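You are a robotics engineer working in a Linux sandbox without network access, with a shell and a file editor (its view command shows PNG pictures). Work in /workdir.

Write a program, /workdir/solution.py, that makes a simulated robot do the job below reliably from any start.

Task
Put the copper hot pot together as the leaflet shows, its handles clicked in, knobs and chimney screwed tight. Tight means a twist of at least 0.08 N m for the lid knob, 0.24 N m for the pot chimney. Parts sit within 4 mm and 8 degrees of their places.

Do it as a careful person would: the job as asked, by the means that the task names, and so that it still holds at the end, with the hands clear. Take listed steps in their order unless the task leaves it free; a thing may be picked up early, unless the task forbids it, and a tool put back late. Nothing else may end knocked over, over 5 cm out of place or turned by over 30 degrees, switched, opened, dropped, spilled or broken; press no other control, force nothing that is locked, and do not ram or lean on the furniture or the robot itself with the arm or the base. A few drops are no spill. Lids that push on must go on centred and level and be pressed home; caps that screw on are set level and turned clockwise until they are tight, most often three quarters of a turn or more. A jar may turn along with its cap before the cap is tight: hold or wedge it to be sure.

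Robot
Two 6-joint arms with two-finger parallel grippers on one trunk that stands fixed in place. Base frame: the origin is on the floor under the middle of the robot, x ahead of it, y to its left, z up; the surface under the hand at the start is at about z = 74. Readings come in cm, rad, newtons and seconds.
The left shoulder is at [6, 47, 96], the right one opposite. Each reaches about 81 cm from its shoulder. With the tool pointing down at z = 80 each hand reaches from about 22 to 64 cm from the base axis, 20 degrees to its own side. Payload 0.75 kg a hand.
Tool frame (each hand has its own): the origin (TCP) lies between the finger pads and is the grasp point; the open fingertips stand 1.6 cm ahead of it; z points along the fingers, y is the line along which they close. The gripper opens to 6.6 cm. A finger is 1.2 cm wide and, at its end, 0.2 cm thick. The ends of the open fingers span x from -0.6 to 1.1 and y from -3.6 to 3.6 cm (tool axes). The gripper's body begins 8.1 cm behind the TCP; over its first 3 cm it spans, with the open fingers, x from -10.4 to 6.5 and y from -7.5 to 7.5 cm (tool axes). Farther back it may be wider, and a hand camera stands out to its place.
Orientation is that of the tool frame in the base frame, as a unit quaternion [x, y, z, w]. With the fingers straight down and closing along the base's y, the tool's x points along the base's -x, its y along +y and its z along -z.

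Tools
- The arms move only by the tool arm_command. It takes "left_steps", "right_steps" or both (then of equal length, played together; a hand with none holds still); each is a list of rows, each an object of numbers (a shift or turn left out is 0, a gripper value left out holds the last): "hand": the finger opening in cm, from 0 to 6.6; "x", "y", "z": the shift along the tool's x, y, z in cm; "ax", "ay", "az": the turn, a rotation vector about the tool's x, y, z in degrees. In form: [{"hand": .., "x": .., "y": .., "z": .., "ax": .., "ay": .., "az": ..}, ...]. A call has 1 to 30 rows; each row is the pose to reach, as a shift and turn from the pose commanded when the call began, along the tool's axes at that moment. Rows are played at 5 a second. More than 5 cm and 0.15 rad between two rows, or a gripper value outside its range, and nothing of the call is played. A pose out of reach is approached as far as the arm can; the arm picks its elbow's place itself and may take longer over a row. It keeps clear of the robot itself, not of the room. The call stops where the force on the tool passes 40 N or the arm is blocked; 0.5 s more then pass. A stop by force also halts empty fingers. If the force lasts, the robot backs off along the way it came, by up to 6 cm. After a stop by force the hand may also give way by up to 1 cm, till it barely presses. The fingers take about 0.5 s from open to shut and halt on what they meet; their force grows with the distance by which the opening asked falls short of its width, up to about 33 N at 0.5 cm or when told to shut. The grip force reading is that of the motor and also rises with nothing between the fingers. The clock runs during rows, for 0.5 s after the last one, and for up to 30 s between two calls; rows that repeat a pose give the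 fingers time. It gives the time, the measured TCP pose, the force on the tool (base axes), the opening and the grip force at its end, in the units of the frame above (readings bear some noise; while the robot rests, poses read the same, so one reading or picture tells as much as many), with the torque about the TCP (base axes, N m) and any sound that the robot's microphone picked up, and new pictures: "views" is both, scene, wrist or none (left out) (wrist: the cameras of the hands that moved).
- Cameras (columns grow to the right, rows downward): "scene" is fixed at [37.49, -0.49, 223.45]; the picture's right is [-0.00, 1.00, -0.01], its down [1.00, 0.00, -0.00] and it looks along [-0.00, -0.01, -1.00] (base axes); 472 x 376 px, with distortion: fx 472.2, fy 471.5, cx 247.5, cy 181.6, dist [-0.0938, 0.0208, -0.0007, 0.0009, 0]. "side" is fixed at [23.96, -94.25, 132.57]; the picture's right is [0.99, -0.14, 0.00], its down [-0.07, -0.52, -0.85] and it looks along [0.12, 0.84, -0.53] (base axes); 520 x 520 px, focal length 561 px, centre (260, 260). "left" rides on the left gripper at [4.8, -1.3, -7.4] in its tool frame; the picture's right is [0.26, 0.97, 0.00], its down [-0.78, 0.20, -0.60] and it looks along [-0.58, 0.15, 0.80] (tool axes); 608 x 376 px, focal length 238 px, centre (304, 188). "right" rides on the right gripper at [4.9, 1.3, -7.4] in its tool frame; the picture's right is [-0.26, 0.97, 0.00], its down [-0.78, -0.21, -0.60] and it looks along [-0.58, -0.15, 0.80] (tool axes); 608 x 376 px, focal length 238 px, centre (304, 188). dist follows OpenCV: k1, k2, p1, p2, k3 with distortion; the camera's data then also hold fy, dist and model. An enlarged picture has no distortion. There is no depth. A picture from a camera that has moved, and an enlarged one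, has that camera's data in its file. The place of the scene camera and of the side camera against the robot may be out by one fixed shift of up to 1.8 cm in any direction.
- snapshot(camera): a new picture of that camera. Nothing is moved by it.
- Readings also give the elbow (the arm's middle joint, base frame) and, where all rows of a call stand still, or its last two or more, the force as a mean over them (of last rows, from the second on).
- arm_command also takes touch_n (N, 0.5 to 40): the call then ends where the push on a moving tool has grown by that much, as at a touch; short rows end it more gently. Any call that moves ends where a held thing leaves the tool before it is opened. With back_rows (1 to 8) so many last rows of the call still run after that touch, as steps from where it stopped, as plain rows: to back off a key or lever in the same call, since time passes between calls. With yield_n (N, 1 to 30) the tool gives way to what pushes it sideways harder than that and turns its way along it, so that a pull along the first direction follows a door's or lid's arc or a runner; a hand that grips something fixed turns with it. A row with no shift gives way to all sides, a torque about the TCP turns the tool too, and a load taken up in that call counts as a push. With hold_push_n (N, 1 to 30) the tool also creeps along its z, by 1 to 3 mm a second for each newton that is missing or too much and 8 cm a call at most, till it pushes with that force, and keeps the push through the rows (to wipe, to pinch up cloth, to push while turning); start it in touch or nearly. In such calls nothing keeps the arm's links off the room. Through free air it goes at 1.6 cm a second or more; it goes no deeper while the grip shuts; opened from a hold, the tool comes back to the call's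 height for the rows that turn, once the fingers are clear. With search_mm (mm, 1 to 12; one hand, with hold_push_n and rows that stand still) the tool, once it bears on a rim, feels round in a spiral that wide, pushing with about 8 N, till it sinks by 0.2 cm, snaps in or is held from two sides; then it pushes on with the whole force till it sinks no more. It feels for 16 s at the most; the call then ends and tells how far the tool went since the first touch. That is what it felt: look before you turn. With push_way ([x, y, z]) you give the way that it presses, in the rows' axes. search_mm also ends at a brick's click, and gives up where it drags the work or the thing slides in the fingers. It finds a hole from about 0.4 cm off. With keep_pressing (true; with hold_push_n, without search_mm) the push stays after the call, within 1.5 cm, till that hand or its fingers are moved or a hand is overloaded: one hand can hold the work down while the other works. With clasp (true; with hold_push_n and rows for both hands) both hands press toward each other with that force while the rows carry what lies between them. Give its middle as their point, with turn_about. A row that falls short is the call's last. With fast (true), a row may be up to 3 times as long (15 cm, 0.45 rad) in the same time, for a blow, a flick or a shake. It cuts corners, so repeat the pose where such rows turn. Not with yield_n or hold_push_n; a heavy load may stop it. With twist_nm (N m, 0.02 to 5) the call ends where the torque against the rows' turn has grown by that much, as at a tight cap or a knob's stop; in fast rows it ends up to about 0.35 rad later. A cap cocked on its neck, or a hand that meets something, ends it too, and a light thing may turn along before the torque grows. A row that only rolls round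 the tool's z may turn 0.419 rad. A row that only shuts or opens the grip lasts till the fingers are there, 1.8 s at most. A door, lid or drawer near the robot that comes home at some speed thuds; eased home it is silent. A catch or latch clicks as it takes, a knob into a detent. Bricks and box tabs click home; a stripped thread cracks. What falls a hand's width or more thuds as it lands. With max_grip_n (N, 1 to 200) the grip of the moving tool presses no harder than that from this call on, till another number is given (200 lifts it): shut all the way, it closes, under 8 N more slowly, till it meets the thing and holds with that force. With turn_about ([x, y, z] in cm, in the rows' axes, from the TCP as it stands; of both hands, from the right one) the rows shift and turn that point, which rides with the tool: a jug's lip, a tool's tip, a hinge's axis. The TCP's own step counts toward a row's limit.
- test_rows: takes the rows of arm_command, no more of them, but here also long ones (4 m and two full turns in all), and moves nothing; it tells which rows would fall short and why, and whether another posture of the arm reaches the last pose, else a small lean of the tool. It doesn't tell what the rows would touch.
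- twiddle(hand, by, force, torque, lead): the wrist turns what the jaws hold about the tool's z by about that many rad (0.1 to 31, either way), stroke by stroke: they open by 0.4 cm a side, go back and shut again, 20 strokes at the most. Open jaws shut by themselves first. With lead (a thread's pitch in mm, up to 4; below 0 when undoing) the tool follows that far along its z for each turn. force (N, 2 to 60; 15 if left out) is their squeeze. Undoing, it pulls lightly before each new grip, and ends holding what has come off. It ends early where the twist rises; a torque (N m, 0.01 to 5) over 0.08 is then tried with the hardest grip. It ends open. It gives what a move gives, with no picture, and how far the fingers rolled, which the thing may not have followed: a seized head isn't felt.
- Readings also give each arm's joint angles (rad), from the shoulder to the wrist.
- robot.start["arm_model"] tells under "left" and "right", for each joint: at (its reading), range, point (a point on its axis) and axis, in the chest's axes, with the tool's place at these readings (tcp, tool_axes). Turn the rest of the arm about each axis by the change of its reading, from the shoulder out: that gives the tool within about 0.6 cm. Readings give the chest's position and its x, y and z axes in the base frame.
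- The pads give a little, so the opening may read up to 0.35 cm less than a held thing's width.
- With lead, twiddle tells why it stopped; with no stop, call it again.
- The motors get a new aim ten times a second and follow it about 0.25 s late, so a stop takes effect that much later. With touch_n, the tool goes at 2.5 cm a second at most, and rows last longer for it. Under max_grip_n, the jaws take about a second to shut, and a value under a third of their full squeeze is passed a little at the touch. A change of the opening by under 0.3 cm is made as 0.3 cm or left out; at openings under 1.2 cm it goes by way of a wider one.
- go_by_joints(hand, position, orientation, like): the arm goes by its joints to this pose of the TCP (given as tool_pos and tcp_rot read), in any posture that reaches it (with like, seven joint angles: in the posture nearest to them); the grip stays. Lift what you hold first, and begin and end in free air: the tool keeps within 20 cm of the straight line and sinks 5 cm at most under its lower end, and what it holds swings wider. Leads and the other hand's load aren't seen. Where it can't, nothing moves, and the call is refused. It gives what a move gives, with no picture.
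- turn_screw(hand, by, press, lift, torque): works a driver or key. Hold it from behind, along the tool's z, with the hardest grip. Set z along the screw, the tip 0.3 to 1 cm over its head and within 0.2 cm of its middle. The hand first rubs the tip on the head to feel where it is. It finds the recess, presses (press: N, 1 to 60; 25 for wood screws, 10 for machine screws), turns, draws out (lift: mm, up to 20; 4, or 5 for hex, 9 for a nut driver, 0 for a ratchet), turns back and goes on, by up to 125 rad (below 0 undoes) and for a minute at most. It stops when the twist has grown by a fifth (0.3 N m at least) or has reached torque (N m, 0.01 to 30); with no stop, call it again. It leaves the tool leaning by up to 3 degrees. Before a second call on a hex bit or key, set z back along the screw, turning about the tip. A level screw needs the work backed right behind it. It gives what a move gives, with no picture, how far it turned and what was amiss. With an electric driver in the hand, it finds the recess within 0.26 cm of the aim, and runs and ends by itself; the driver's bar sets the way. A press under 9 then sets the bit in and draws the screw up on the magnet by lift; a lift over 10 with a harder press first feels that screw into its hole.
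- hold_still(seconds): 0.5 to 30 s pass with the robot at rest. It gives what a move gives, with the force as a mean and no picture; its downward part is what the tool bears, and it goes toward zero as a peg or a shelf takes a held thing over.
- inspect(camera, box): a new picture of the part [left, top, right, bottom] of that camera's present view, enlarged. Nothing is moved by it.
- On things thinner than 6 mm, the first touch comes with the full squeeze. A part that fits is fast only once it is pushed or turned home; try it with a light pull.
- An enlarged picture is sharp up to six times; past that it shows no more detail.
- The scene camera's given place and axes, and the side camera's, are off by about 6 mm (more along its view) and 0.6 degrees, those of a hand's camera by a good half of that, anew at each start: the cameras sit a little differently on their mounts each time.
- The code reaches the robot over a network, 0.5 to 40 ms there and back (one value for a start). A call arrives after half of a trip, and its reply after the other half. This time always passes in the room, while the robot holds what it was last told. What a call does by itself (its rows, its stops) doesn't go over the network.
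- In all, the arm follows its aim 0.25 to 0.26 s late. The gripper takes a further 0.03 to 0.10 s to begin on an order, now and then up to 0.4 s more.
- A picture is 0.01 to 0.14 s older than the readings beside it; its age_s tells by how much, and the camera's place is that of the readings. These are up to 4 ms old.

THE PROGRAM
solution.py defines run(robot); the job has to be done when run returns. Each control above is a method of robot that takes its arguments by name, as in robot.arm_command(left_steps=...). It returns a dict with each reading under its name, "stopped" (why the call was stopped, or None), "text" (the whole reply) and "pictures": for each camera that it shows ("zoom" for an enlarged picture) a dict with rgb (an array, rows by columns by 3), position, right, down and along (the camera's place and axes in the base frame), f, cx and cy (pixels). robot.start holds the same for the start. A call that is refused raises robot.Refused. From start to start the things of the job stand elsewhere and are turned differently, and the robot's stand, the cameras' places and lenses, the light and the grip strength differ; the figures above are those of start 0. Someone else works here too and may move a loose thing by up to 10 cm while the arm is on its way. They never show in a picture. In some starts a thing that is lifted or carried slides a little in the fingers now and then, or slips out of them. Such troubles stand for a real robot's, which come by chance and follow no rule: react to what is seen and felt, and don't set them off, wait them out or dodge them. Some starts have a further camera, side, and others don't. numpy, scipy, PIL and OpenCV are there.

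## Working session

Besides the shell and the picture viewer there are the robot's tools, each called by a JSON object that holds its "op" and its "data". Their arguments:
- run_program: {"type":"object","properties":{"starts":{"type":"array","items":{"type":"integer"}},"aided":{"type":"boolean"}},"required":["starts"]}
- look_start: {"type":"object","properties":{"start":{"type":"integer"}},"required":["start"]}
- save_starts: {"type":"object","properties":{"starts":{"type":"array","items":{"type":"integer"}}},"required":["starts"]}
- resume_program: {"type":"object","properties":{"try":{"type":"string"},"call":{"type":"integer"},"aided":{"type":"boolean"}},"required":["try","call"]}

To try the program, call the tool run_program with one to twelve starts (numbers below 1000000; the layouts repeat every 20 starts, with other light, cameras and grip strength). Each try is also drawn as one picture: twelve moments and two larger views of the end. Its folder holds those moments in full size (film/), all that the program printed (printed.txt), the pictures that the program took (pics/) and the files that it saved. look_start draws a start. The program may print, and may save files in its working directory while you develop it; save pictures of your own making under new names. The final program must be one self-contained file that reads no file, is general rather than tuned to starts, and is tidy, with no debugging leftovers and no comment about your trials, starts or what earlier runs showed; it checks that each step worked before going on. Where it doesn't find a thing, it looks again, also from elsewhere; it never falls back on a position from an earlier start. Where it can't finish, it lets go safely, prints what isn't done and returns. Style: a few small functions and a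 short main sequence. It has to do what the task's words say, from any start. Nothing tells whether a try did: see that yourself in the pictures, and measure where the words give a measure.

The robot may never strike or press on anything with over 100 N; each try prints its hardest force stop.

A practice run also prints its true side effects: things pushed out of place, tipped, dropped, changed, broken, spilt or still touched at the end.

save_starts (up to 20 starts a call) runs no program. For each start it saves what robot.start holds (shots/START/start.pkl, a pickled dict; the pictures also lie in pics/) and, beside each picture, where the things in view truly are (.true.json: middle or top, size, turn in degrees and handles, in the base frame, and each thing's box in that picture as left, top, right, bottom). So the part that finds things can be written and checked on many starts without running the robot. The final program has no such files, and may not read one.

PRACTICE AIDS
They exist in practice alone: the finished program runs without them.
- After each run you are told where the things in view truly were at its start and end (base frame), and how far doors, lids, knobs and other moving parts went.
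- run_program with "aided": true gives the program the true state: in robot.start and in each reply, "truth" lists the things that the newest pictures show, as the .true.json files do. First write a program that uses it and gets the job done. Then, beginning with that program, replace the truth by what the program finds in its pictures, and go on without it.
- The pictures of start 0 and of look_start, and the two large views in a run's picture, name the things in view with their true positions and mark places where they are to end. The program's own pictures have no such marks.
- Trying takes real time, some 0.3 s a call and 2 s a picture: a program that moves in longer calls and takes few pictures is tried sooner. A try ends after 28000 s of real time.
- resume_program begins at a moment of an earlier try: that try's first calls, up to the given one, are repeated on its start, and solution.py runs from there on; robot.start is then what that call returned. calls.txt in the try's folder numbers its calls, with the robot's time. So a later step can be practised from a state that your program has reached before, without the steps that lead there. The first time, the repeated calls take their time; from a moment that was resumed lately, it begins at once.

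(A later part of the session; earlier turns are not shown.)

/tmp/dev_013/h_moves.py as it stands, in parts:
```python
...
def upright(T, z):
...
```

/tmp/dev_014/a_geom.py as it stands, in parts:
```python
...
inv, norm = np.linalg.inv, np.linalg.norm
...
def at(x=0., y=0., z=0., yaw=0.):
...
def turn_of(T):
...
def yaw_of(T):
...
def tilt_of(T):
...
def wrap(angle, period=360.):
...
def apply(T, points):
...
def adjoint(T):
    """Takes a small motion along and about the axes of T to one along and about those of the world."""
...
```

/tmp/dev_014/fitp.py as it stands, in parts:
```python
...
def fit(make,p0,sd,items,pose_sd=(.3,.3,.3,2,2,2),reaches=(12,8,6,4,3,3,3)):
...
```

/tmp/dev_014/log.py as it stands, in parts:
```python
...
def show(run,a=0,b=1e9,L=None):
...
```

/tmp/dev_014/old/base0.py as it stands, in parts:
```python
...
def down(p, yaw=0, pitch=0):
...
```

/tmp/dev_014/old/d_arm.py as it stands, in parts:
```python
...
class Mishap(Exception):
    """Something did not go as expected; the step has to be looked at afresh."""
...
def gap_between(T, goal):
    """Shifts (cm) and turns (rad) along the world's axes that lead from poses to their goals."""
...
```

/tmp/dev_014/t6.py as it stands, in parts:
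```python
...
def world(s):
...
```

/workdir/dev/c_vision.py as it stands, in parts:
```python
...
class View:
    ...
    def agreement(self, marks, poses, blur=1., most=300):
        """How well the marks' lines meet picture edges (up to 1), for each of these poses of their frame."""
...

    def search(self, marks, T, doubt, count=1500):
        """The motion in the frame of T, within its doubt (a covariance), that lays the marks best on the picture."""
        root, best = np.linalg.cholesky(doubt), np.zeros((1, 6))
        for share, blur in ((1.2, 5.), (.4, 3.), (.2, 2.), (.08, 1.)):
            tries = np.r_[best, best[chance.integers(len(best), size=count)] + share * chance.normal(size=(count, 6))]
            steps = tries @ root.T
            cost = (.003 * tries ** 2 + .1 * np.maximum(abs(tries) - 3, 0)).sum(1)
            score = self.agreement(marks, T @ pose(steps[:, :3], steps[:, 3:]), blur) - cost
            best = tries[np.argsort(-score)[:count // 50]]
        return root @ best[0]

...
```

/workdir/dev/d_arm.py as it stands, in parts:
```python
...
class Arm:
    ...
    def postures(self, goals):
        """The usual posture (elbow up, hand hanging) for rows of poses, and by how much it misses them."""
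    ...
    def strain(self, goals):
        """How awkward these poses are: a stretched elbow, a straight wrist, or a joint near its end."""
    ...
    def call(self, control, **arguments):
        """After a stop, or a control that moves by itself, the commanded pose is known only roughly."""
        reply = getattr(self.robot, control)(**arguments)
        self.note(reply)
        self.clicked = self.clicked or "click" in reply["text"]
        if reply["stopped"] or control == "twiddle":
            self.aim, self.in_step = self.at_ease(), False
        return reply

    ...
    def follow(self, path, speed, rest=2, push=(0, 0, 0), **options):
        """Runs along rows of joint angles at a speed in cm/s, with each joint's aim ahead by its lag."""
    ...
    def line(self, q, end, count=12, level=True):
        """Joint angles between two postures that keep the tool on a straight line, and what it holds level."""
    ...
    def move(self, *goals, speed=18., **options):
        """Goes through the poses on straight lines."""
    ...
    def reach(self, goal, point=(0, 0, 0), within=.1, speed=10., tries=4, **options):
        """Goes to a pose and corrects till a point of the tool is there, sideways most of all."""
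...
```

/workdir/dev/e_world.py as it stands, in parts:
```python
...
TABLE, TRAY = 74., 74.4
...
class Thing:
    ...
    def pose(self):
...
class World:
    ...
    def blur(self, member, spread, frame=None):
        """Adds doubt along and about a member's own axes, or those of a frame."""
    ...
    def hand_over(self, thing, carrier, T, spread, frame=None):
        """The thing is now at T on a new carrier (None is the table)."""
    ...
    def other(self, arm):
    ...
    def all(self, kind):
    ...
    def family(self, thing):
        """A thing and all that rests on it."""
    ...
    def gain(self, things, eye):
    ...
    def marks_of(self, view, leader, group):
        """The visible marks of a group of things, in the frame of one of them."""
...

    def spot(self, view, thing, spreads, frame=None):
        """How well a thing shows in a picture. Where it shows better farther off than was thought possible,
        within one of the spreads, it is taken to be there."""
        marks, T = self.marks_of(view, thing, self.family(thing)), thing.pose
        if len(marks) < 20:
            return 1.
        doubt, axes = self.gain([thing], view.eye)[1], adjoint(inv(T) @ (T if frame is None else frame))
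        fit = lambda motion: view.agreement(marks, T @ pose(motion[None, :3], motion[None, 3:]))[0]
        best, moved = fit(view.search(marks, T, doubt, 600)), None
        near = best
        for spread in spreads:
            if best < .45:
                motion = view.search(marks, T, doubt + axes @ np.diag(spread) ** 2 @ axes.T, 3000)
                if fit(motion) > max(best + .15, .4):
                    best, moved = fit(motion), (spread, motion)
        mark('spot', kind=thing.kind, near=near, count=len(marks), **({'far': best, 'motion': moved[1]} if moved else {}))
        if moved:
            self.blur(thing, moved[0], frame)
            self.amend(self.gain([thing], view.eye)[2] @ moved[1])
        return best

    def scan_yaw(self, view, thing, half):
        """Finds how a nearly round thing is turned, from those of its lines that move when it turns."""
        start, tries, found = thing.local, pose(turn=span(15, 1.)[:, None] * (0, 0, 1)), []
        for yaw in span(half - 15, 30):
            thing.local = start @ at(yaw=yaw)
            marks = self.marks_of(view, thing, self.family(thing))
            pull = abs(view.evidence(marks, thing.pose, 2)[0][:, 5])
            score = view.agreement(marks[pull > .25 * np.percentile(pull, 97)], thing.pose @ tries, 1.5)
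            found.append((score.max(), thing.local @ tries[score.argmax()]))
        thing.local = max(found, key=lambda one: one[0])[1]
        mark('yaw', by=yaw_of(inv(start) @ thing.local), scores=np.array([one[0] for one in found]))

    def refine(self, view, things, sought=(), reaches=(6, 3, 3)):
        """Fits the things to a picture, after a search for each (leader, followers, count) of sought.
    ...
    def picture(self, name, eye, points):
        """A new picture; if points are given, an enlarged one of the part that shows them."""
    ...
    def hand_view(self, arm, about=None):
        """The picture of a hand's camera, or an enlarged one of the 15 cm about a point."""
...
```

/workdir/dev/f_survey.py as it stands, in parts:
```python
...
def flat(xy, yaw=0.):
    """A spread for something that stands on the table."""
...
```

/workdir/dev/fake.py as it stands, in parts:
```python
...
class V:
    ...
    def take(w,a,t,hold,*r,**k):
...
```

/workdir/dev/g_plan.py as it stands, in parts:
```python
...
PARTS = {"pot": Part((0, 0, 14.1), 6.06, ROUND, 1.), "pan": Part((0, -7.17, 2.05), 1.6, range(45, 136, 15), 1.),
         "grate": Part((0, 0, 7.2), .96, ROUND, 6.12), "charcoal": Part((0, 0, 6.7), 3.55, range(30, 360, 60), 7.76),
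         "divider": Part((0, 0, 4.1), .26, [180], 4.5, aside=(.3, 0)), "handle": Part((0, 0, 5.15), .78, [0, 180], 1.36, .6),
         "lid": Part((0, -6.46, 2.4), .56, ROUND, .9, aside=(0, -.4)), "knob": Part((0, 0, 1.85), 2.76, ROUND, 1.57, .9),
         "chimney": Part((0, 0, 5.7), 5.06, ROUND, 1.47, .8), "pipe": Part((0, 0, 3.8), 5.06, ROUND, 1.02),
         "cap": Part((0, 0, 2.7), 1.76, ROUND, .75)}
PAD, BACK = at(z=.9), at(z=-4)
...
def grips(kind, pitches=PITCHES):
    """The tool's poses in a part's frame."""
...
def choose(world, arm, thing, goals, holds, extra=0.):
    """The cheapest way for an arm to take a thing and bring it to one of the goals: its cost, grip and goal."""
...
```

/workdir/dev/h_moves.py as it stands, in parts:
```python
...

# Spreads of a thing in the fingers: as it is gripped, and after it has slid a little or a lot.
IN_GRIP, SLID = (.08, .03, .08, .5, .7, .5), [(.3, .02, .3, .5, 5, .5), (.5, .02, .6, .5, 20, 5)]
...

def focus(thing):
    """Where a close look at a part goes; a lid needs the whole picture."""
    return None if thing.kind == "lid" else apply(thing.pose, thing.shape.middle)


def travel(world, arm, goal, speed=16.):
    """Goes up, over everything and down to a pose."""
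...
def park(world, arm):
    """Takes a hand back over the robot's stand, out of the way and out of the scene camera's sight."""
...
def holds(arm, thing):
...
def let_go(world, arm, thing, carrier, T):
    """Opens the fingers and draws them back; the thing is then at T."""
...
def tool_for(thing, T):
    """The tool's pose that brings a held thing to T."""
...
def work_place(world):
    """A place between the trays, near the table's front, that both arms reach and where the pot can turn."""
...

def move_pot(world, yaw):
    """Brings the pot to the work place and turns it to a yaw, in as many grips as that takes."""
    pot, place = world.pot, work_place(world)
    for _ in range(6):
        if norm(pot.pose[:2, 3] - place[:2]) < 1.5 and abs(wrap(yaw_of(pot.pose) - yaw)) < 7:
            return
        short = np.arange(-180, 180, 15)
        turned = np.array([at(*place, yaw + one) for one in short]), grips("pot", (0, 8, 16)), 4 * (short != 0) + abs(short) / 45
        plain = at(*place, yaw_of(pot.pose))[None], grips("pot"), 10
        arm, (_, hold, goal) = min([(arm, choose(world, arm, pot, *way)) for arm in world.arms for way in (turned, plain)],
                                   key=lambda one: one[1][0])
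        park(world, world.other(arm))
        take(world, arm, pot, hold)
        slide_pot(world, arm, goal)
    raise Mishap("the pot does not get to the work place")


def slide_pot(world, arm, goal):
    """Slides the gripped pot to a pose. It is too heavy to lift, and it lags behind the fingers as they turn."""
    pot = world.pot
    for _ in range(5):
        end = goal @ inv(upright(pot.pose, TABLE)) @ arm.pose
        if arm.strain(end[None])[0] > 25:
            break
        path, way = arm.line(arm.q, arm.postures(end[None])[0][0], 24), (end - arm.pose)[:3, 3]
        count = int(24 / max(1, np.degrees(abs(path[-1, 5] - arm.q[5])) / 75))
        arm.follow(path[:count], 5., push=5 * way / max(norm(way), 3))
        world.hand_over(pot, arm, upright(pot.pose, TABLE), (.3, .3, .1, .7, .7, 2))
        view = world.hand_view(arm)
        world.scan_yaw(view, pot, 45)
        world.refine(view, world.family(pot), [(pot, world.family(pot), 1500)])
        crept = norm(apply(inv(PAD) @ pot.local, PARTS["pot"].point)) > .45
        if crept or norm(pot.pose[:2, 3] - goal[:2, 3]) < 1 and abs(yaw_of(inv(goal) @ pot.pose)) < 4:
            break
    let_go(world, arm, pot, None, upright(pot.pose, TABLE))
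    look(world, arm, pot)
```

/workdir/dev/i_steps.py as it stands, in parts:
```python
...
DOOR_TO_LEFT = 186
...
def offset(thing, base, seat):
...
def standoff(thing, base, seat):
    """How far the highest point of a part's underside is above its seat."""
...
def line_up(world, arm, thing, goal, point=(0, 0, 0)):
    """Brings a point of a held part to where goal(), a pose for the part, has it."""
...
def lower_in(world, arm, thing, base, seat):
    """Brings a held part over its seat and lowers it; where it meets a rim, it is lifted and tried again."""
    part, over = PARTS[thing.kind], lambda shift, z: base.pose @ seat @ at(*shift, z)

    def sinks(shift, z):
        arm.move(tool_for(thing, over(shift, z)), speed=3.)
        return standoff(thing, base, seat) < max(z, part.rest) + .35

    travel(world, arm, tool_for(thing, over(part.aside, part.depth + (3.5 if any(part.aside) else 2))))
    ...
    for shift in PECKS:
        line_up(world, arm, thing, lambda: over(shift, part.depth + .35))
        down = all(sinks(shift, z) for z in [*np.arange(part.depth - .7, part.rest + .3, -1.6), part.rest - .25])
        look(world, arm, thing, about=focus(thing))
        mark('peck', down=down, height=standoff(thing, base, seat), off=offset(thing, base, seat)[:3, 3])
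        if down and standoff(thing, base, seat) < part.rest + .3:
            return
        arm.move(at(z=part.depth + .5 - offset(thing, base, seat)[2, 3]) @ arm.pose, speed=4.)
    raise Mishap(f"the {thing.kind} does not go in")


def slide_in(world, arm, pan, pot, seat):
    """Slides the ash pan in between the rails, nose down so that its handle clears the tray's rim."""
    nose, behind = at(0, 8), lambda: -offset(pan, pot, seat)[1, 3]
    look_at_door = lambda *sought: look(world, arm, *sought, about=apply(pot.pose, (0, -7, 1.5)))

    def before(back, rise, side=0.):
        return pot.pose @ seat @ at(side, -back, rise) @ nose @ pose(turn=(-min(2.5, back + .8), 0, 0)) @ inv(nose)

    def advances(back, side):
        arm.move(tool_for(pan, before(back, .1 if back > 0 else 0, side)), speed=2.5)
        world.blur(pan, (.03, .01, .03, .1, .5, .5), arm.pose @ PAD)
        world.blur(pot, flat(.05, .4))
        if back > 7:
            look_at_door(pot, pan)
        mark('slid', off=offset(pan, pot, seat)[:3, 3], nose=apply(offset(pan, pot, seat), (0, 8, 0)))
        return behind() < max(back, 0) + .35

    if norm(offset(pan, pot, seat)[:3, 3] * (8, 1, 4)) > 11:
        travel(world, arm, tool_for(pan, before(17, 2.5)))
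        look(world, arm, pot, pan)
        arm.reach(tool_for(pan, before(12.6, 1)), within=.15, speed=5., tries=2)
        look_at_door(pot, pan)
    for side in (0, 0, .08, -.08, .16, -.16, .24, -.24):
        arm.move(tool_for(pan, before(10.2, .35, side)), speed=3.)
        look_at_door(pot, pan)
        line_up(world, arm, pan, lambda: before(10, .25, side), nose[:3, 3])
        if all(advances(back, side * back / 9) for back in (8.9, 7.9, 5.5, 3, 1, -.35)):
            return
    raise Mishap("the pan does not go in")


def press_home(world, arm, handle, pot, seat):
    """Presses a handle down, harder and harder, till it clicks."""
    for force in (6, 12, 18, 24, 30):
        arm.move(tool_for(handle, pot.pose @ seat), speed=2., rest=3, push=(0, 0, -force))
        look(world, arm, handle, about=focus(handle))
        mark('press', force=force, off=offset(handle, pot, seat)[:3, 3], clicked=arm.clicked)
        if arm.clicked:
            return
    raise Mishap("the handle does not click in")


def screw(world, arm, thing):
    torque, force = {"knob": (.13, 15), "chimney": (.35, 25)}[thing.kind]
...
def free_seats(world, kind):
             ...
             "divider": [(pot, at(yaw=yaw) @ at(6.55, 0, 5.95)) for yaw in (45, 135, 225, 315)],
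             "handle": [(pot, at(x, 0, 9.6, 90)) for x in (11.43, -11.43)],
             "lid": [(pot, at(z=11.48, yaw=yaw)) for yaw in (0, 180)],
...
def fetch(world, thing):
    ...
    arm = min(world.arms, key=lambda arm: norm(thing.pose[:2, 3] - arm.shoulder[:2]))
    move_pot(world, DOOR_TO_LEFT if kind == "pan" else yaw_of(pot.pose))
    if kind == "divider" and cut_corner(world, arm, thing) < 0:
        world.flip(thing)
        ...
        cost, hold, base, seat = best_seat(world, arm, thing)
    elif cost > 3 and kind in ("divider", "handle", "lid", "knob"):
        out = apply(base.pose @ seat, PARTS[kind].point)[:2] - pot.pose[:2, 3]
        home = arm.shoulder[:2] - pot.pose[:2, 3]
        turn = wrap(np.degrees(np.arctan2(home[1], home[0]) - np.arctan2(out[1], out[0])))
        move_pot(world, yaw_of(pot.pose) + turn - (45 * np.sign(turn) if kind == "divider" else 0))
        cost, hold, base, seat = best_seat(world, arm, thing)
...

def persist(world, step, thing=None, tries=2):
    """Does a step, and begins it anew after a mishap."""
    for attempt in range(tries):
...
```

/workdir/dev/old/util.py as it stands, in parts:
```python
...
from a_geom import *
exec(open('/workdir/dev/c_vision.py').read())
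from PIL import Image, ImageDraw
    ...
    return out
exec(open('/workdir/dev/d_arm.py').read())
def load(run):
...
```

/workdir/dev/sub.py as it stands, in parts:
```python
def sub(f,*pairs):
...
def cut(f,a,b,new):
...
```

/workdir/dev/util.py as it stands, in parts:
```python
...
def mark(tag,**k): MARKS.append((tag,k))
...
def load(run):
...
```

```bash
cd /workdir; python3 dev/log.py 016_start4 | grep "checkpoint" | cut -c1-20 | tr '\n' ' ';  python3 dev/log.py 016_start4 | awk '/label 7/{p=1} p' | cut -c1-330 | head -42
```

```text
19 checkpoint t49 r  119 checkpoint t171  156 checkpoint t219  189 checkpoint t261  224 checkpoint t306  264 checkpoint t355  298 checkpoint t400  359 checkpoint t486  359 checkpoint t486 r F -1 -1 -5 Tz -0.03 gap 6.60/0  [checkpoint label 7] [plan handle cost 0.34 9.07] 
360 park/travel t487 r F -1 1 -8 Tz 0.01 gap 6.60/0  z 89.97 miss -0.4 -0.1 -0.1 
361 park/travel t489 r F 2 5 -2 Tz 0.00 gap 6.60/0  z 105.44 miss 1.5 0.2 4.4 
362 take/travel t493 l F -11 0 2 Tz 0.02 gap 6.58/0  z 84.65 miss 0.1 0.6 -0.8 363 PIC <han 0.78> 0.3mm 0.1d | hand 0.61 d1.1 e(2 1 0) tilt 0.1/0 yaw -0 | hand 0.74 d0.9 e(3 1 -0) tilt 0.1/0 yaw -0 
364 take/reach t494 l F 2 -0 4 Tz -0.04 gap 6.58/0  z 82.82 miss -0.3 0.6 -0.5 365 PIC <han 0.77> 0.8mm 0.1d | hand 0.62 d0.8 e(2 1 0) tilt 0.1/0 yaw -0 | hand 0.75 d0.6 e(3 2 -0) tilt 0.2/0 yaw -0 
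366 take/reach t496 l F 12 -1 -3 Tz 0.01 gap 2.57/0  z 82.83 miss -0.2 1.2 -0.3 
367 take/reach t497 l F -6 1 4 Tz -0.05 gap 2.57/0  z 80.52 miss -0.1 0.2 0.4 
368 take/grip t499 l F -4 1 6 Tz 0.05 gap 0.66/33  
369 fetch/lift t501 l F -2 0 -10 Tz 0.07 gap 0.66/33  z 83.53 miss -0.3 1.1 0.2 370 PIC <han 0.70> 0.2mm 0.1d | hand* 0.61 d0.5 e(2 2 -0) tilt 0.3/0 yaw 1 [plan handle cost 0.30 3243.64] 
371 lower_in/travel t505 l F -11 16 -5 Tz 0.02 gap 0.66/33  z 94.99 miss -0.6 -0.2 -0.7 
372 lower_in/travel t506 l F 2 -4 4 Tz -0.01 gap 0.66/33  z 93.07 miss -0.2 -0.5 -0.6 373 PIC <pot 0.72> <han 0.58> 1.2mm 0.4d | pot 0.74 d2.0 e(4 1 -1) tilt 0.2/0 yaw 0 | hand* 0.56 d0.1 e(3 1 2) tilt 0.5/0 yaw -0 
374 lower_in/reach t508 l F 8 -11 3 Tz 0.02 gap 0.66/33  z 91.87 miss 0.4 1.3 -1.1 
375 lower_in/reach t509 l F -10 15 -4 Tz 0.02 gap 0.66/33  z 92.03 miss 0.5 0.4 0.5 376 PIC <han 0.64> 0.3mm 0.1d | pot 0.67 d0.7 e(4 0 -1) tilt 0.1/0 yaw 0 | hand* 0.59 d0.3 e(3 2 2) tilt 0.3/0 yaw -0 
377 line_up/reach t511 l F -0 0 3 Tz -0.05 gap 0.66/33  z 91.20 miss 0.0 -0.3 -2.4 
378 line_up/reach t512 l F 12 -15 -0 Tz 0.05 gap 0.66/33  z 91.19 miss 0.1 -0.1 -2.5 
379 line_up/reach t513 l F 2 -1 -6 Tz 0.04 gap 0.66/33  z 91.23 miss -0.2 -0.3 -2.1 380 PIC 0.3mm 0.0d | pot 0.69 d0.4 e(4 0 -1) tilt 0.1/0 yaw 0 | hand* 0.69 d0.3 e(3 1 1) tilt 0.0/0 yaw 0 
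381 <genexpr>/sinks t515 l F 2 -4 8 Tz -0.01 gap 0.66/32  z 90.02 miss -1.3 -1.1 -0.8 382 PIC <han 0.60> 0.2mm 0.1d | pot 0.64 d0.3 e(4 0 -1) tilt 0.1/0 yaw 0 | hand* 0.47 d0.1 e(3 1 1) tilt 0.3/2 yaw 0 [peck down True height 0.28 off -0.01 -0.25 0.27] 
383 install/press_home t517 l F 6 -8 11 Tz 0.00 gap 0.66/33 heard: snap z 89.94 miss -0.9 -1.2 1.8 384 PIC <han 0.62> 0.1mm 0.1d | pot 0.68 d0.2 e(4 0 -1) tilt 0.1/0 yaw 0 | hand* 0.51 d0.1 e(2 1 1) tilt 0.4/2 yaw -0 [press force 6 off -0.01 -0.22 0.20 clicked False] 
385 install/press_home t519 l F -5 5 13 Tz -0.06 gap 0.66/33  z 89.90 miss -0.4 0.1 1.3 386 PIC <han 0.69> 0.1mm 0.0d | pot 0.69 d0.0 e(4 0 -1) tilt 0.1/0 yaw 0 | hand* 0.60 d0.1 e(3 1 1) tilt 0.3/0 yaw 0 [press force 12 off -0.03 -0.06 0.13 clicked False] 
387 install/press_home t520 l F -1 0 16 Tz -0.13 gap 0.66/33  z 89.89 miss -0.4 0.2 1.2 388 PIC <han 0.68> 0.1mm 0.0d | pot 0.71 d0.1 e(4 0 -1) tilt 0.1/0 yaw 0 | hand* 0.59 d0.1 e(3 1 0) tilt 0.3/0 yaw 0 [press force 18 off -0.04 -0.05 0.11 clicked False] 
389 install/press_home t522 l F 5 -10 26 Tz -0.09 gap 0.66/33  z 89.85 miss -0.4 0.5 0.8 390 PIC <han 0.69> 0.1mm 0.0d | pot 0.67 d0.2 e(4 0 -1) tilt 0.1/0 yaw 0 | hand* 0.62 d0.1 e(3 2 0) tilt 0.2/0 yaw 0 [press force 24 off -0.05 -0.03 0.09 clicked False] 
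391 install/press_home t524 l F 6 -9 28 Tz 0.01 gap 0.66/33  z 89.67 miss -0.9 1.7 -1.1 392 PIC <han 0.66> 0.3mm 0.0d | pot 0.48 d0.4 e(3 0 -1) tilt 0.2/0 yaw -1 | hand* 0.63 d0.1 e(2 2 -2) tilt 0.3/0 yaw -0 [press force 30 off -0.19 0.02 -0.07 clicked False] [MISHAP what the handle does not click in] 
393 park/travel t526 l F -1 -3 -21 Tz 0.16 gap 0.66/33  z 92.59 miss -6.3 -1.5 -24.7 
394 park/travel t527 l F -8 15 -7 Tz 0.35 gap 0.73/33 STOP stopped in row 3 (left hand): the force on the tool passed its limit at 40   z 91.46 miss 259.9 -203.0 -135.4 [MISHAP what the left arm stopped: stopped in row 3 (left hand): the force on the tool passed its limit at 40 N (the readings are from after the stop); the comma
```

```bash
cd /workdir; for r in 016_start4 016_start19; do python3 dev/log.py $r | grep -o "slid off[^]]*" | head -12; echo; done; python3 - <<'E'
import sys
sys.path.insert(0,'/workdir/dev')
from util import *
for run in ['016_start1','016_start12','016_start4','016_start19']:
    L=load(run); print(run)
    for i,l in enumerate(L[1:]):
        if l['name']=='mark': 
            if l['tag']=='follow' and 'slide_pot' in last['who'] and 'let_go' not in last['who']: print('   ',l['n'],l['side'],'from',l['start'][:3,3],'to',l['goal'][:3,3],'got',l['got'][:3,3],'y axis %.0f'%np.degrees(np.arctan2(l['goal'][1,1],l['goal'][0,1])),'pitch %.0f'%(180-tilt_of(l['goal'])),end=' ')
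            continue
        last=l
        if 'slide_pot' in l['who'] and l['name']=='snapshot': print([(t['centre'],t['yaw'],t['tilt']) for t in l['reply']['truth'] if 'hot pot' in t['name']])
E
python3 dev/see.py 2 1.3 016_start12 -246 246 016_start1 30 -40
```

```text
slid off 0.02 -9.59 0.31 nose 0.10 -1.60 -0.02
slid off 0.05 -9.52 0.27 nose 0.15 -1.53 -0.10
slid off 0.07 -9.48 0.27 nose 0.14 -1.49 -0.11
slid off 0.05 -9.00 0.30 nose 0.02 -1.00 -0.07
slid off 0.04 -8.01 0.30 nose 0.03 -0.01 -0.05
slid off 0.02 -5.62 0.31 nose 0.03 2.37 -0.05
slid off 0.01 -3.16 0.30 nose 0.02 4.83 -0.09
slid off 0.03 -1.15 0.16 nose -0.01 6.84 -0.14
slid off 0.04 -0.06 -0.13 nose 0.06 7.94 -0.28

slid off -0.09 -9.52 0.38 nose 0.10 -1.53 0.12
slid off -0.13 -9.51 0.38 nose 0.11 -1.52 0.10
slid off 0.06 -9.05 0.41 nose 0.07 -1.06 0.09
slid off 0.02 -8.05 0.39 nose 0.03 -0.05 0.09
slid off 0.06 -5.59 0.32 nose 0.07 2.41 -0.05
slid off 0.04 -3.16 0.32 nose 0.04 4.83 -0.06
slid off 0.06 -1.09 0.15 nose 0.05 6.90 -0.16
slid off 0.04 0.03 -0.19 nose 0.11 8.03 -0.35

016_start1
    27 right from [49.35 -7.95 89.06] to [38.71 -7.05 89.06] got [38.2  -6.88 89.2 ] y axis 79 pitch 16 [([38.5, -7.2, 81.5], -145.0, 2)]
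    29 right from [38.19 -6.91 89.22] to [33.29 -6.34 89.22] got [32.37 -5.92 90.36] y axis 50 pitch 17 [([34.0, -7.8, 83.4], -171.0, 19)]
[([35.9, -9.7, 81.2], -172.0, 0)]
016_start12
    28 right from [44.67 -3.15 89.1 ] to [35.75 -3.16 89.1 ] got [34.79 -2.95 89.27] y axis 94 pitch 16 [([34.8, -3.1, 81.4], -144.0, 1)]
    30 right from [34.79 -2.98 89.25] to [31.35 -2.95 89.25] got [30.2  -2.71 89.46] y axis 65 pitch 16 [([30.3, -3.2, 81.6], -173.0, 3)]
    32 right from [30.22 -2.73 89.45] to [31.29 -2.81 89.45] got [30.95 -2.96 89.51] y axis 65 pitch 17 [([30.5, -3.2, 81.6], -175.0, 3)]
[([30.2, -3.3, 81.2], -175.0, 0)]
016_start4
    29 right from [44.56 -3.09 89.02] to [35.17 -3.93 89.02] got [33.81 -3.36 89.07] y axis 75 pitch 16 [([33.7, -3.6, 81.3], -149.0, 1)]
    31 right from [33.82 -3.34 89.08] to [31.36 -4.23 89.08] got [30.39 -4.01 88.93] y axis 51 pitch 16 [([30.2, -4.2, 81.2], -174.0, 0)]
    33 right from [30.32 -4.01 88.92] to [31.28 -4.37 88.92] got [30.53 -3.97 88.96] y axis 50 pitch 16 [([30.2, -4.2, 81.3], -174.0, 0)]
    35 right from [30.47 -3.99 88.94] to [31.39 -4.43 88.94] got [30.72 -4.06 89.03] y axis 51 pitch 15 [([30.3, -4.2, 81.4], -174.0, 1)]
[([30.2, -4.2, 81.2], -174.0, 0)]
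    310 right from [30.58 -4.26 88.87] to [30.85 -4.31 88.87] got [31.83 -4.91 88.85] y axis 120 pitch 0 [([31.6, -5.0, 81.2], -111.0, 0)]
    312 right from [31.9  -4.88 88.86] to [31.77 -4.74 88.86] got [31.8  -4.82 88.83] y axis -173 pitch 0 [([31.5, -4.8, 81.2], -44.0, 0)]
    314 right from [31.86 -4.72 88.87] to [31.59 -4.64 88.87] got [31.33 -4.55 88.81] y axis -103 pitch 0 [([30.9, -4.5, 81.2], 25.0, 0)]
    316 right from [31.29 -4.38 88.86] to [31.44 -4.56 88.86] got [31.61 -4.9  88.81] y axis -72 pitch 1 [([31.1, -4.8, 81.2], 56.0, 0)]
[([31.1, -4.8, 81.2], 56.0, 0)]
016_start19
    27 left from [44.47  1.53 89.07] to [35.15 -1.03 89.07] got [32.48 -2.67 89.13] y axis -9 pitch 16 [([32.1, -2.9, 81.3], -71.0, 0)]
    29 left from [32.48 -2.6  89.13] to [35.19 -0.84 89.13] got [36.63  0.1  89.17] y axis -11 pitch 16 [([36.2, -0.3, 81.3], -67.0, 1)]
    31 left from [36.63  0.17 89.17] to [35.35 -0.79 89.17] got [35.07 -0.97 89.22] y axis -11 pitch 17 [([34.8, -1.2, 81.3], -70.0, 0)]
[([34.8, -1.2, 81.2], -70.0, 0)]
    46 right from [35.17 -1.49 89.06] to [34.98 -1.38 89.06] got [34.51 -1.15 88.97] y axis 139 pitch 16 [([34.3, -1.1, 81.2], -109.0, 0)]
    48 right from [34.53 -1.18 88.93] to [35.03 -1.28 88.93] got [35.05 -1.22 88.91] y axis 78 pitch 16 [([35.0, -1.2, 81.2], -169.0, 0)]
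    50 right from [35.09 -1.18 88.88] to [34.95 -1.23 88.88] got [34.7  -1.01 88.9 ] y axis 75 pitch 16 [([34.6, -1.0, 81.2], -173.0, 0)]
[([34.6, -1.0, 81.2], -173.0, 0)]
    323 right from [35.11 -1.41 89.  ] to [34.94 -1.27 89.  ] got [34.23 -0.96 88.95] y axis 159 pitch 16 [([34.0, -0.8, 81.2], 149.0, 0)]
    325 right from [34.26 -1.02 88.91] to [34.79 -1.02 88.91] got [34.91 -1.22 88.82] y axis 98 pitch 16 [([34.9, -1.2, 81.2], 93.0, 0)]
    327 right from [34.91 -1.19 88.83] to [34.94 -0.91 88.83] got [34.25 -0.43 88.86] y axis 64 pitch 16 [([34.5, -0.6, 81.2], 65.0, 0)]
    329 right from [34.31 -0.41 88.84] to [34.77 -0.76 88.84] got [34.42 -0.47 88.87] y axis 60 pitch 15 [([34.6, -0.7, 81.2], 61.0, 0)]
[([34.6, -0.7, 81.2], 61.0, 0)]
```

View /workdir/pics/m.png

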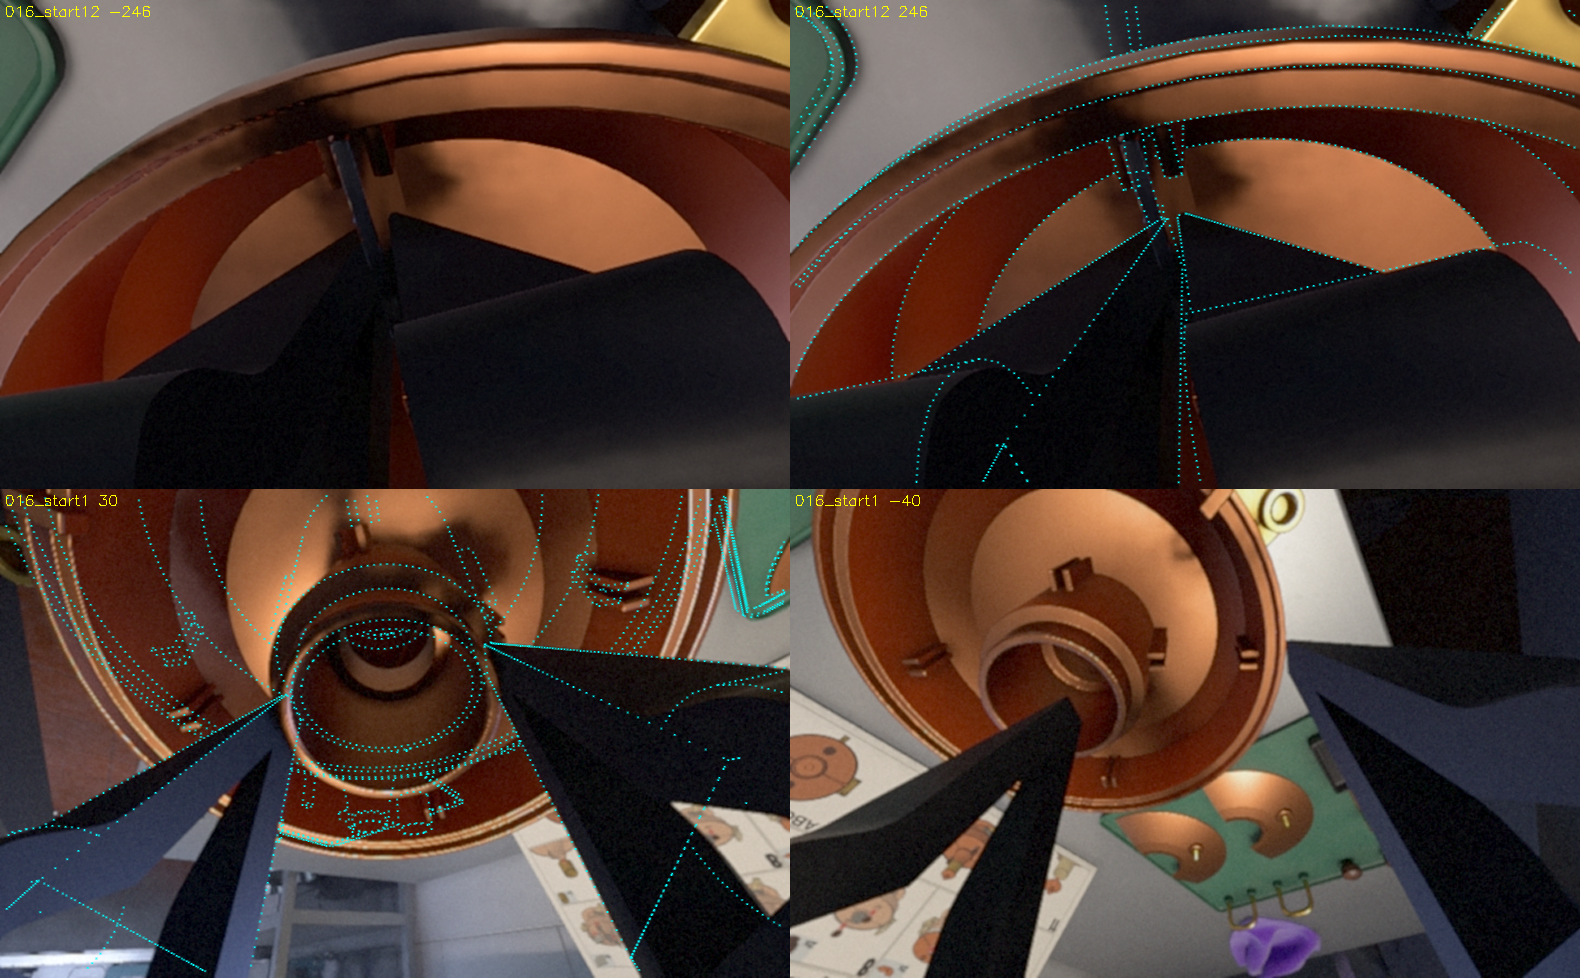

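```bash
cd /workdir
python3 - <<'E'
import sys; sys.path.insert(0,'dev')
from sub import *
from util import *
import re,collections
C=collections.Counter()
for r in glob.glob('runs/01[3-6]*'):
    for l in load(r[5:]):
        t=l.get('reply',{}).get('text','')
        for x in re.findall('heard.*',t): C[x[:80],l['who'][-4] if len(l.get('who',[]))>3 else '']+=1
print(C)
print([k for k in l['reply']] if 'reply' in l else '')
cut('e_world.py','    def spot(','    def scan_yaw(','''    def spot(self, view, thing, spreads, frame):
        """How well a thing shows in a picture. Where it shows badly, and well after a motion in a frame within
        one of the spreads, it is taken to have moved."""
        marks, inner = self.marks_of(view, thing, self.family(thing)), inv(frame) @ thing.pose
        if len(marks) < 20:
            return 1.
        marks, doubt = apply(inner, marks), adjoint(inner) @ self.gain([thing], view.eye)[1] @ adjoint(inner).T

        def best_within(spread, count):
            motion = view.search(marks, frame, doubt + np.diag(spread) ** 2, count, .008)
            T = frame @ pose(motion[:3], motion[3:])
            return view.agreement(marks, T[None])[0], T @ inner

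        best = near = best_within(np.zeros(6), 600)[0]
        mark('spot', kind=thing.kind, near=near, count=len(marks))
        for spread, bad, good in zip(spreads, (.45, .2), (.4, .5)):
            score, T = best_within(spread, 3000) if best < bad else (0, None)
            if score > max(best + .15, good):
                mark('spot', kind=thing.kind, far=score, motion=gap_between(thing.pose, T) * (1, 1, 1, 57, 57, 57))
                best, thing.local = score, thing.local @ inv(thing.pose) @ T
                self.blur(thing, np.multiply(spread, .5), frame)
        return best

''')
sub('c_vision.py',"def search(self, marks, T, doubt, count=1500):","def search(self, marks, T, doubt, count, caution=.003):","(.003 * tries","(caution * tries")
sub('d_arm.py','self.clicked or "click" in reply["text"]','self.clicked or any(sound in reply["text"] for sound in ("click", "snap"))')
cut('h_moves.py','# Spreads of a thing','def focus(','''# Spreads of a thing as it is gripped, after it has slid a little or a lot in the fingers, and when it sits askew.
IN_GRIP, SLID = (.08, .03, .08, .5, .7, .5), [(.3, .02, .4, .5, 4, 1), (.5, .02, .8, 1, 15, 5)]
ASKEW = [(.2, .2, .5, 3, 3, 3), (.6, .6, 2, 10, 10, 10)]


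def look(world, arm, *sought, about=None):
    """Fits all things to a new picture of a hand's camera, in which the sought ones have to show."""
    view = world.hand_view(arm, about)
    for thing in sought:
        held = thing.carrier is arm
        spreads = SLID if held else ASKEW if thing in world.family(world.pot)[1:] else [flat(.5, 3)]
        if world.spot(view, thing, spreads, arm.pose @ PAD if held else thing.pose) < (.1 if held or thing.confirmed else .25):
            raise Mishap(f"the {thing.kind} is not where it should be")
    world.refine(view, world.things, [(thing, world.family(thing), 1000) for thing in sought])
    return view


''')
cut('h_moves.py','def move_pot(',None,'''def move_pot(world, yaw):
    """Brings the pot to the work place and turns it to a yaw, in as many grips as that takes."""
    pot, place = world.pot, work_place(world)
    for _ in range(6):
        way = place - pot.pose[:3, 3]
        if norm(way) < 1.5 and abs(wrap(yaw_of(pot.pose) - yaw)) < 7:
            return

        def steady(holds):
            """The pot tips unless it is drawn along the line on which the fingers close."""
            return holds[(abs((pot.pose @ holds)[:, :3, 1] @ way) > .85 * norm(way)) | (norm(way) < 2)]

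        short = np.arange(-180, 180, 15)
        turned = (np.array([at(*place, yaw + one) for one in short]), steady(grips("pot", (0, 8, 16))),
                  4 * (short != 0) + abs(short) / 45)
        plain = at(*place, yaw_of(pot.pose))[None], steady(grips("pot")), 9 if norm(way) > 2 else 99
        arm, (_, hold, goal) = min([(arm, choose(world, arm, pot, *plan)) for arm in world.arms for plan in (turned, plain)],
                                   key=lambda one: one[1][0])
        park(world, world.other(arm))
        take(world, arm, pot, hold)
        slide_pot(world, arm, goal)
    raise Mishap("the pot does not get to the work place")


def slide_pot(world, arm, goal):
    """Slides the gripped pot to a place, then turns it. It is too heavy to lift, and it lags behind the fingers."""
    pot = world.pot
    for stage in range(6):
        now = upright(pot.pose, TABLE)
        way, turn = (goal - now)[:3, 3], yaw_of(inv(now) @ goal)
        crept = norm(apply(inv(PAD) @ pot.local, PARTS["pot"].point)) > .45 or tilt_of(pot.pose) > 2.5
        drawn = norm(way) > 2 or abs(turn) < 5
        end = (pose(way) if drawn else goal @ inv(now)) @ arm.pose
        if stage and (crept or norm(way) < 1.2 and abs(turn) < 5) or arm.strain(end[None])[0] > 25:
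            break
        path = arm.line(arm.q, arm.postures(end[None])[0][0], 24)
        count = int(24 / max(1, np.degrees(abs(path[-1, 5] - arm.q[5])) / 75))
        arm.follow(path[:count], 5., push=1.8 * drawn * way / norm(way))
        world.hand_over(pot, arm, upright(pot.pose, TABLE), (.3, .1, .2, .7, 2, 2), arm.pose @ PAD)
        view = world.hand_view(arm)
        world.scan_yaw(view, pot, 15 if drawn else 45)
        world.refine(view, world.family(pot), [(pot, world.family(pot), 2500)])
    let_go(world, arm, pot, None, upright(pot.pose, TABLE))
    look(world, arm, pot)
''')
sub('i_steps.py','''        down = all(sinks(shift, z) for z in [*np.arange(part.depth - .7, part.rest + .3, -1.6), part.rest - .25])
        look(world, arm, thing, about=focus(thing))
        mark('peck', down=down, height=standoff(thing, base, seat), off=offset(thing, base, seat)[:3, 3])
        if down and standoff(thing, base, seat) < part.rest + .3:
            return
        arm.move(at(z=part.depth + .5 - offset(thing, base, seat)[2, 3]) @ arm.pose, speed=4.)
''','''        down = all(sinks(shift, z) for z in [*np.arange(part.depth - .7, part.rest + .3, -1.6), part.rest - .25])
        look(world, arm, about=focus(thing))
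        mark('peck', down=down, height=standoff(thing, base, seat), off=offset(thing, base, seat)[:3, 3])
        if down:
            return
        arm.move(at(z=part.depth + .5 - offset(thing, base, seat)[2, 3]) @ arm.pose, speed=4.)
        world.blur(thing, (.03, .01, .03, .2, 1, .3), arm.pose @ PAD)
        look(world, arm, thing, about=focus(thing))
''','at(x, 0, 9.6, 90)','at(x, 0, 9.72, 90)')
cut('i_steps.py','def slide_in(','def screw(','''def slide_in(world, arm, pan, pot, seat):
    """Slides the ash pan in. It barely fits between its rails, so it enters rolled, with one edge between them;
    that edge is laid against its rail, and then the other one comes down. Its nose is down so that its handle
    clears the tray's rim."""
    corner, door = at(2.2, 8), lambda: apply(pot.pose, (0, -7, 1.5))

    def before(back, rise, side=0., roll=0.):
        dip = pose(turn=(-min(3.5, .6 * back + .5), 0, 0)) @ pose(turn=(0, roll, 0))
        return pot.pose @ seat @ at(side, -back, rise) @ corner @ dip @ inv(corner)

    def advances(back, *way):
        arm.move(tool_for(pan, before(back, *way)), speed=2.5)
        world.blur(pan, (.03, .01, .03, .1, .5, .7), arm.pose @ PAD)
        world.blur(pot, flat(.05, .4))
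        if back > 5:
            look(world, arm, pot, pan, about=door())
        mark('slid', off=offset(pan, pot, seat)[:3, 3], corner=apply(offset(pan, pot, seat), (2.2, 8, 0)), turn=turn_of(offset(pan, pot, seat)))
        return -offset(pan, pot, seat)[1, 3] < max(back, 0) + .4

    if norm(offset(pan, pot, seat)[:3, 3] * (8, 1, 4)) > 11:
        travel(world, arm, tool_for(pan, before(17, 2.5)))
        look(world, arm, pot, pan)
        arm.reach(tool_for(pan, before(12.6, 1, -.3, 9)), within=.15, speed=5., tries=2)
        look(world, arm, pot, pan, about=door())
    for side, roll in ((-.3, 9), (-.3, 9), (-.4, 10), (-.2, 8), (-.3, 11), (-.3, 7.5)):
        arm.move(tool_for(pan, before(10.4, .3)) if pan.pose[2, 3] < TABLE + 1.3 else arm.pose, speed=3.)
        line_up(world, arm, pan, lambda: before(10.2, .1, side, roll), corner[:3, 3])
        steps = [(8.8, 0, side, roll), (7.8, -.05, side, roll), (7.8, -.1, .3, roll), (7.6, -.15, .3, -1), (5.5, 0), (3, 0), (1, 0), (-.35, 0)]
        if all(advances(*step) for step in steps):
            return
    raise Mishap("the pan does not go in")


def press_home(world, arm, handle, pot, seat):
    """Presses a handle down, harder and harder, till it clicks."""
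    for force in (6, 12, 18, 24, 30):
        if not arm.clicked:
            arm.move(tool_for(handle, pot.pose @ seat), speed=2., rest=3, push=(0, 0, -force))
            mark('press', force=force, off=offset(handle, pot, seat)[:3, 3], clicked=arm.clicked)


''')
sub('i_steps.py','''        arm.move(tool_for(pan, before(10.4, .3)) if pan.pose[2, 3] < TABLE + 1.3 else arm.pose, speed=3.)
''','''        arm.move(tool_for(pan, before(10.4, .3, side, roll)), speed=3.)
''','''    move_pot(world, DOOR_TO_LEFT if kind == "pan" else yaw_of(pot.pose))
''','''    if kind == "pan":
        move_pot(world, DOOR_TO_LEFT)
''','''    elif cost > 3 and kind in ("divider", "handle", "lid", "knob"):
''','''    elif cost > 3 and kind not in ("pan", "pipe", "cap"):
''','''turn - (45 * np.sign(turn) if kind == "divider" else 0))''','''turn * (norm(out) > 2) - 45 * np.sign(turn) * (kind == "divider"))''',"tries=2):\n    \"\"\"Does a step","tries=3):\n    \"\"\"Does a step")
sub('z_main.py','range','range') if 0 else None
E
bash dev/b.sh; (python3 dev/fake.py 0 4 16 1 & python3 dev/fake.py 19 7 12 8; wait)
```

```text
Counter({('heard: snap', '_logged_follow'): 2, ('heard: thud, thud, thud', '_logged_follow'): 1, ('heard: thud', 'let_go'): 1})

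0 r:pot/8 l:pan/31 r:gra/0 r:cha/0 r:div/0 r:div/0 r:div/0 r:pot/0 r:div/0 l:han/8 r:pot/0 l:han/0 l:lid/24 r:pot/0 l:lid/8 l:kno/0 r:pot/0 l:kno/0 r:chi/0 r:pip/0 r:cap/0 t 632 calls 368 cpu 15
19 l:pot/16 l:pan/24 r:gra/16 r:cha/15 r:div/0 r:div/0 l:pot/16 r:div/0 l:pot/16 r:div/0 l:han/0 l:pot/16 l:han/0 l:lid/8 l:lid/8 l:pot/16 l:kno/0 l:pot/0 l:kno/0 r:chi/0 r:pip/16 r:cap/24 t 651 calls 381 cpu 16
7 r:pot/16 l:pan/24 r:gra/16 r:cha/15 r:div/0 r:div/0 r:div/0 r:pot/16 r:div/0 l:han/8 r:pot/16 l:han/0 l:lid/16 l:lid/16 r:pot/16 l:kno/0 r:pot/0 l:kno/0 r:chi/0 r:pip/16 r:cap/16 t 643 calls 372 cpu 15
4 r:pot/16 l:pan/0 l:pan/31 r:gra/8 r:cha/0 r:div/0 r:div/0 r:div/0 r:pot/0 r:div/0 l:han/8 r:pot/0 l:han/0 l:lid/16 l:lid/16 r:pot/0 l:kno/0 r:pot/0 l:kno/0 r:chi/0 r:pip/8 r:cap/8 t 665 calls 386 cpu 16
16 r:pot/38 r:pot/16 l:pan/15 l:pan/24 r:gra/16 r:cha/15 r:div/0 r:div/0 r:pot/16 r:div/0 r:pot/16 r:div/0 l:han/0 r:pot/16 l:han/8 l:lid/24 r:pot/16 l:lid/8 l:kno/0 r:pot/0 l:kno/0 r:chi/0 r:pip/24 r:cap/24 t 697 calls 405 cpu 15
12 r:pot/16 l:pan/31 r:gra/8 r:cha/15 r:div/0 r:div/0 r:div/0 r:pot/8 r:div/0 l:han/0 r:pot/8 l:han/0 l:lid/8 l:lid/8 r:pot/8 l:kno/0 r:pot/0 l:kno/0 r:chi/0 r:pip/15 r:cap/16 t 635 calls 369 cpu 16
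1 r:pot/16 l:pan/24 r:gra/8 r:cha/0 r:div/0 r:div/0 r:div/0 r:pot/0 r:div/0 l:han/8 r:pot/0 l:han/0 l:lid/24 l:lid/24 r:pot/0 l:kno/0 r:pot/0 l:kno/0 r:chi/0 r:pip/8 r:cap/8 t 650 calls 372 cpu 16
8 l:pot/16 l:pan/24 r:gra/15 r:cha/15 r:div/0 r:div/0 r:div/0 r:pot/16 r:div/0 l:han/8 r:pot/16 l:han/0 l:lid/16 l:lid/16 r:pot/8 l:kno/0 r:pot/0 l:kno/0 r:chi/0 r:pip/16 r:cap/16 t 629 calls 368 cpu 17
```

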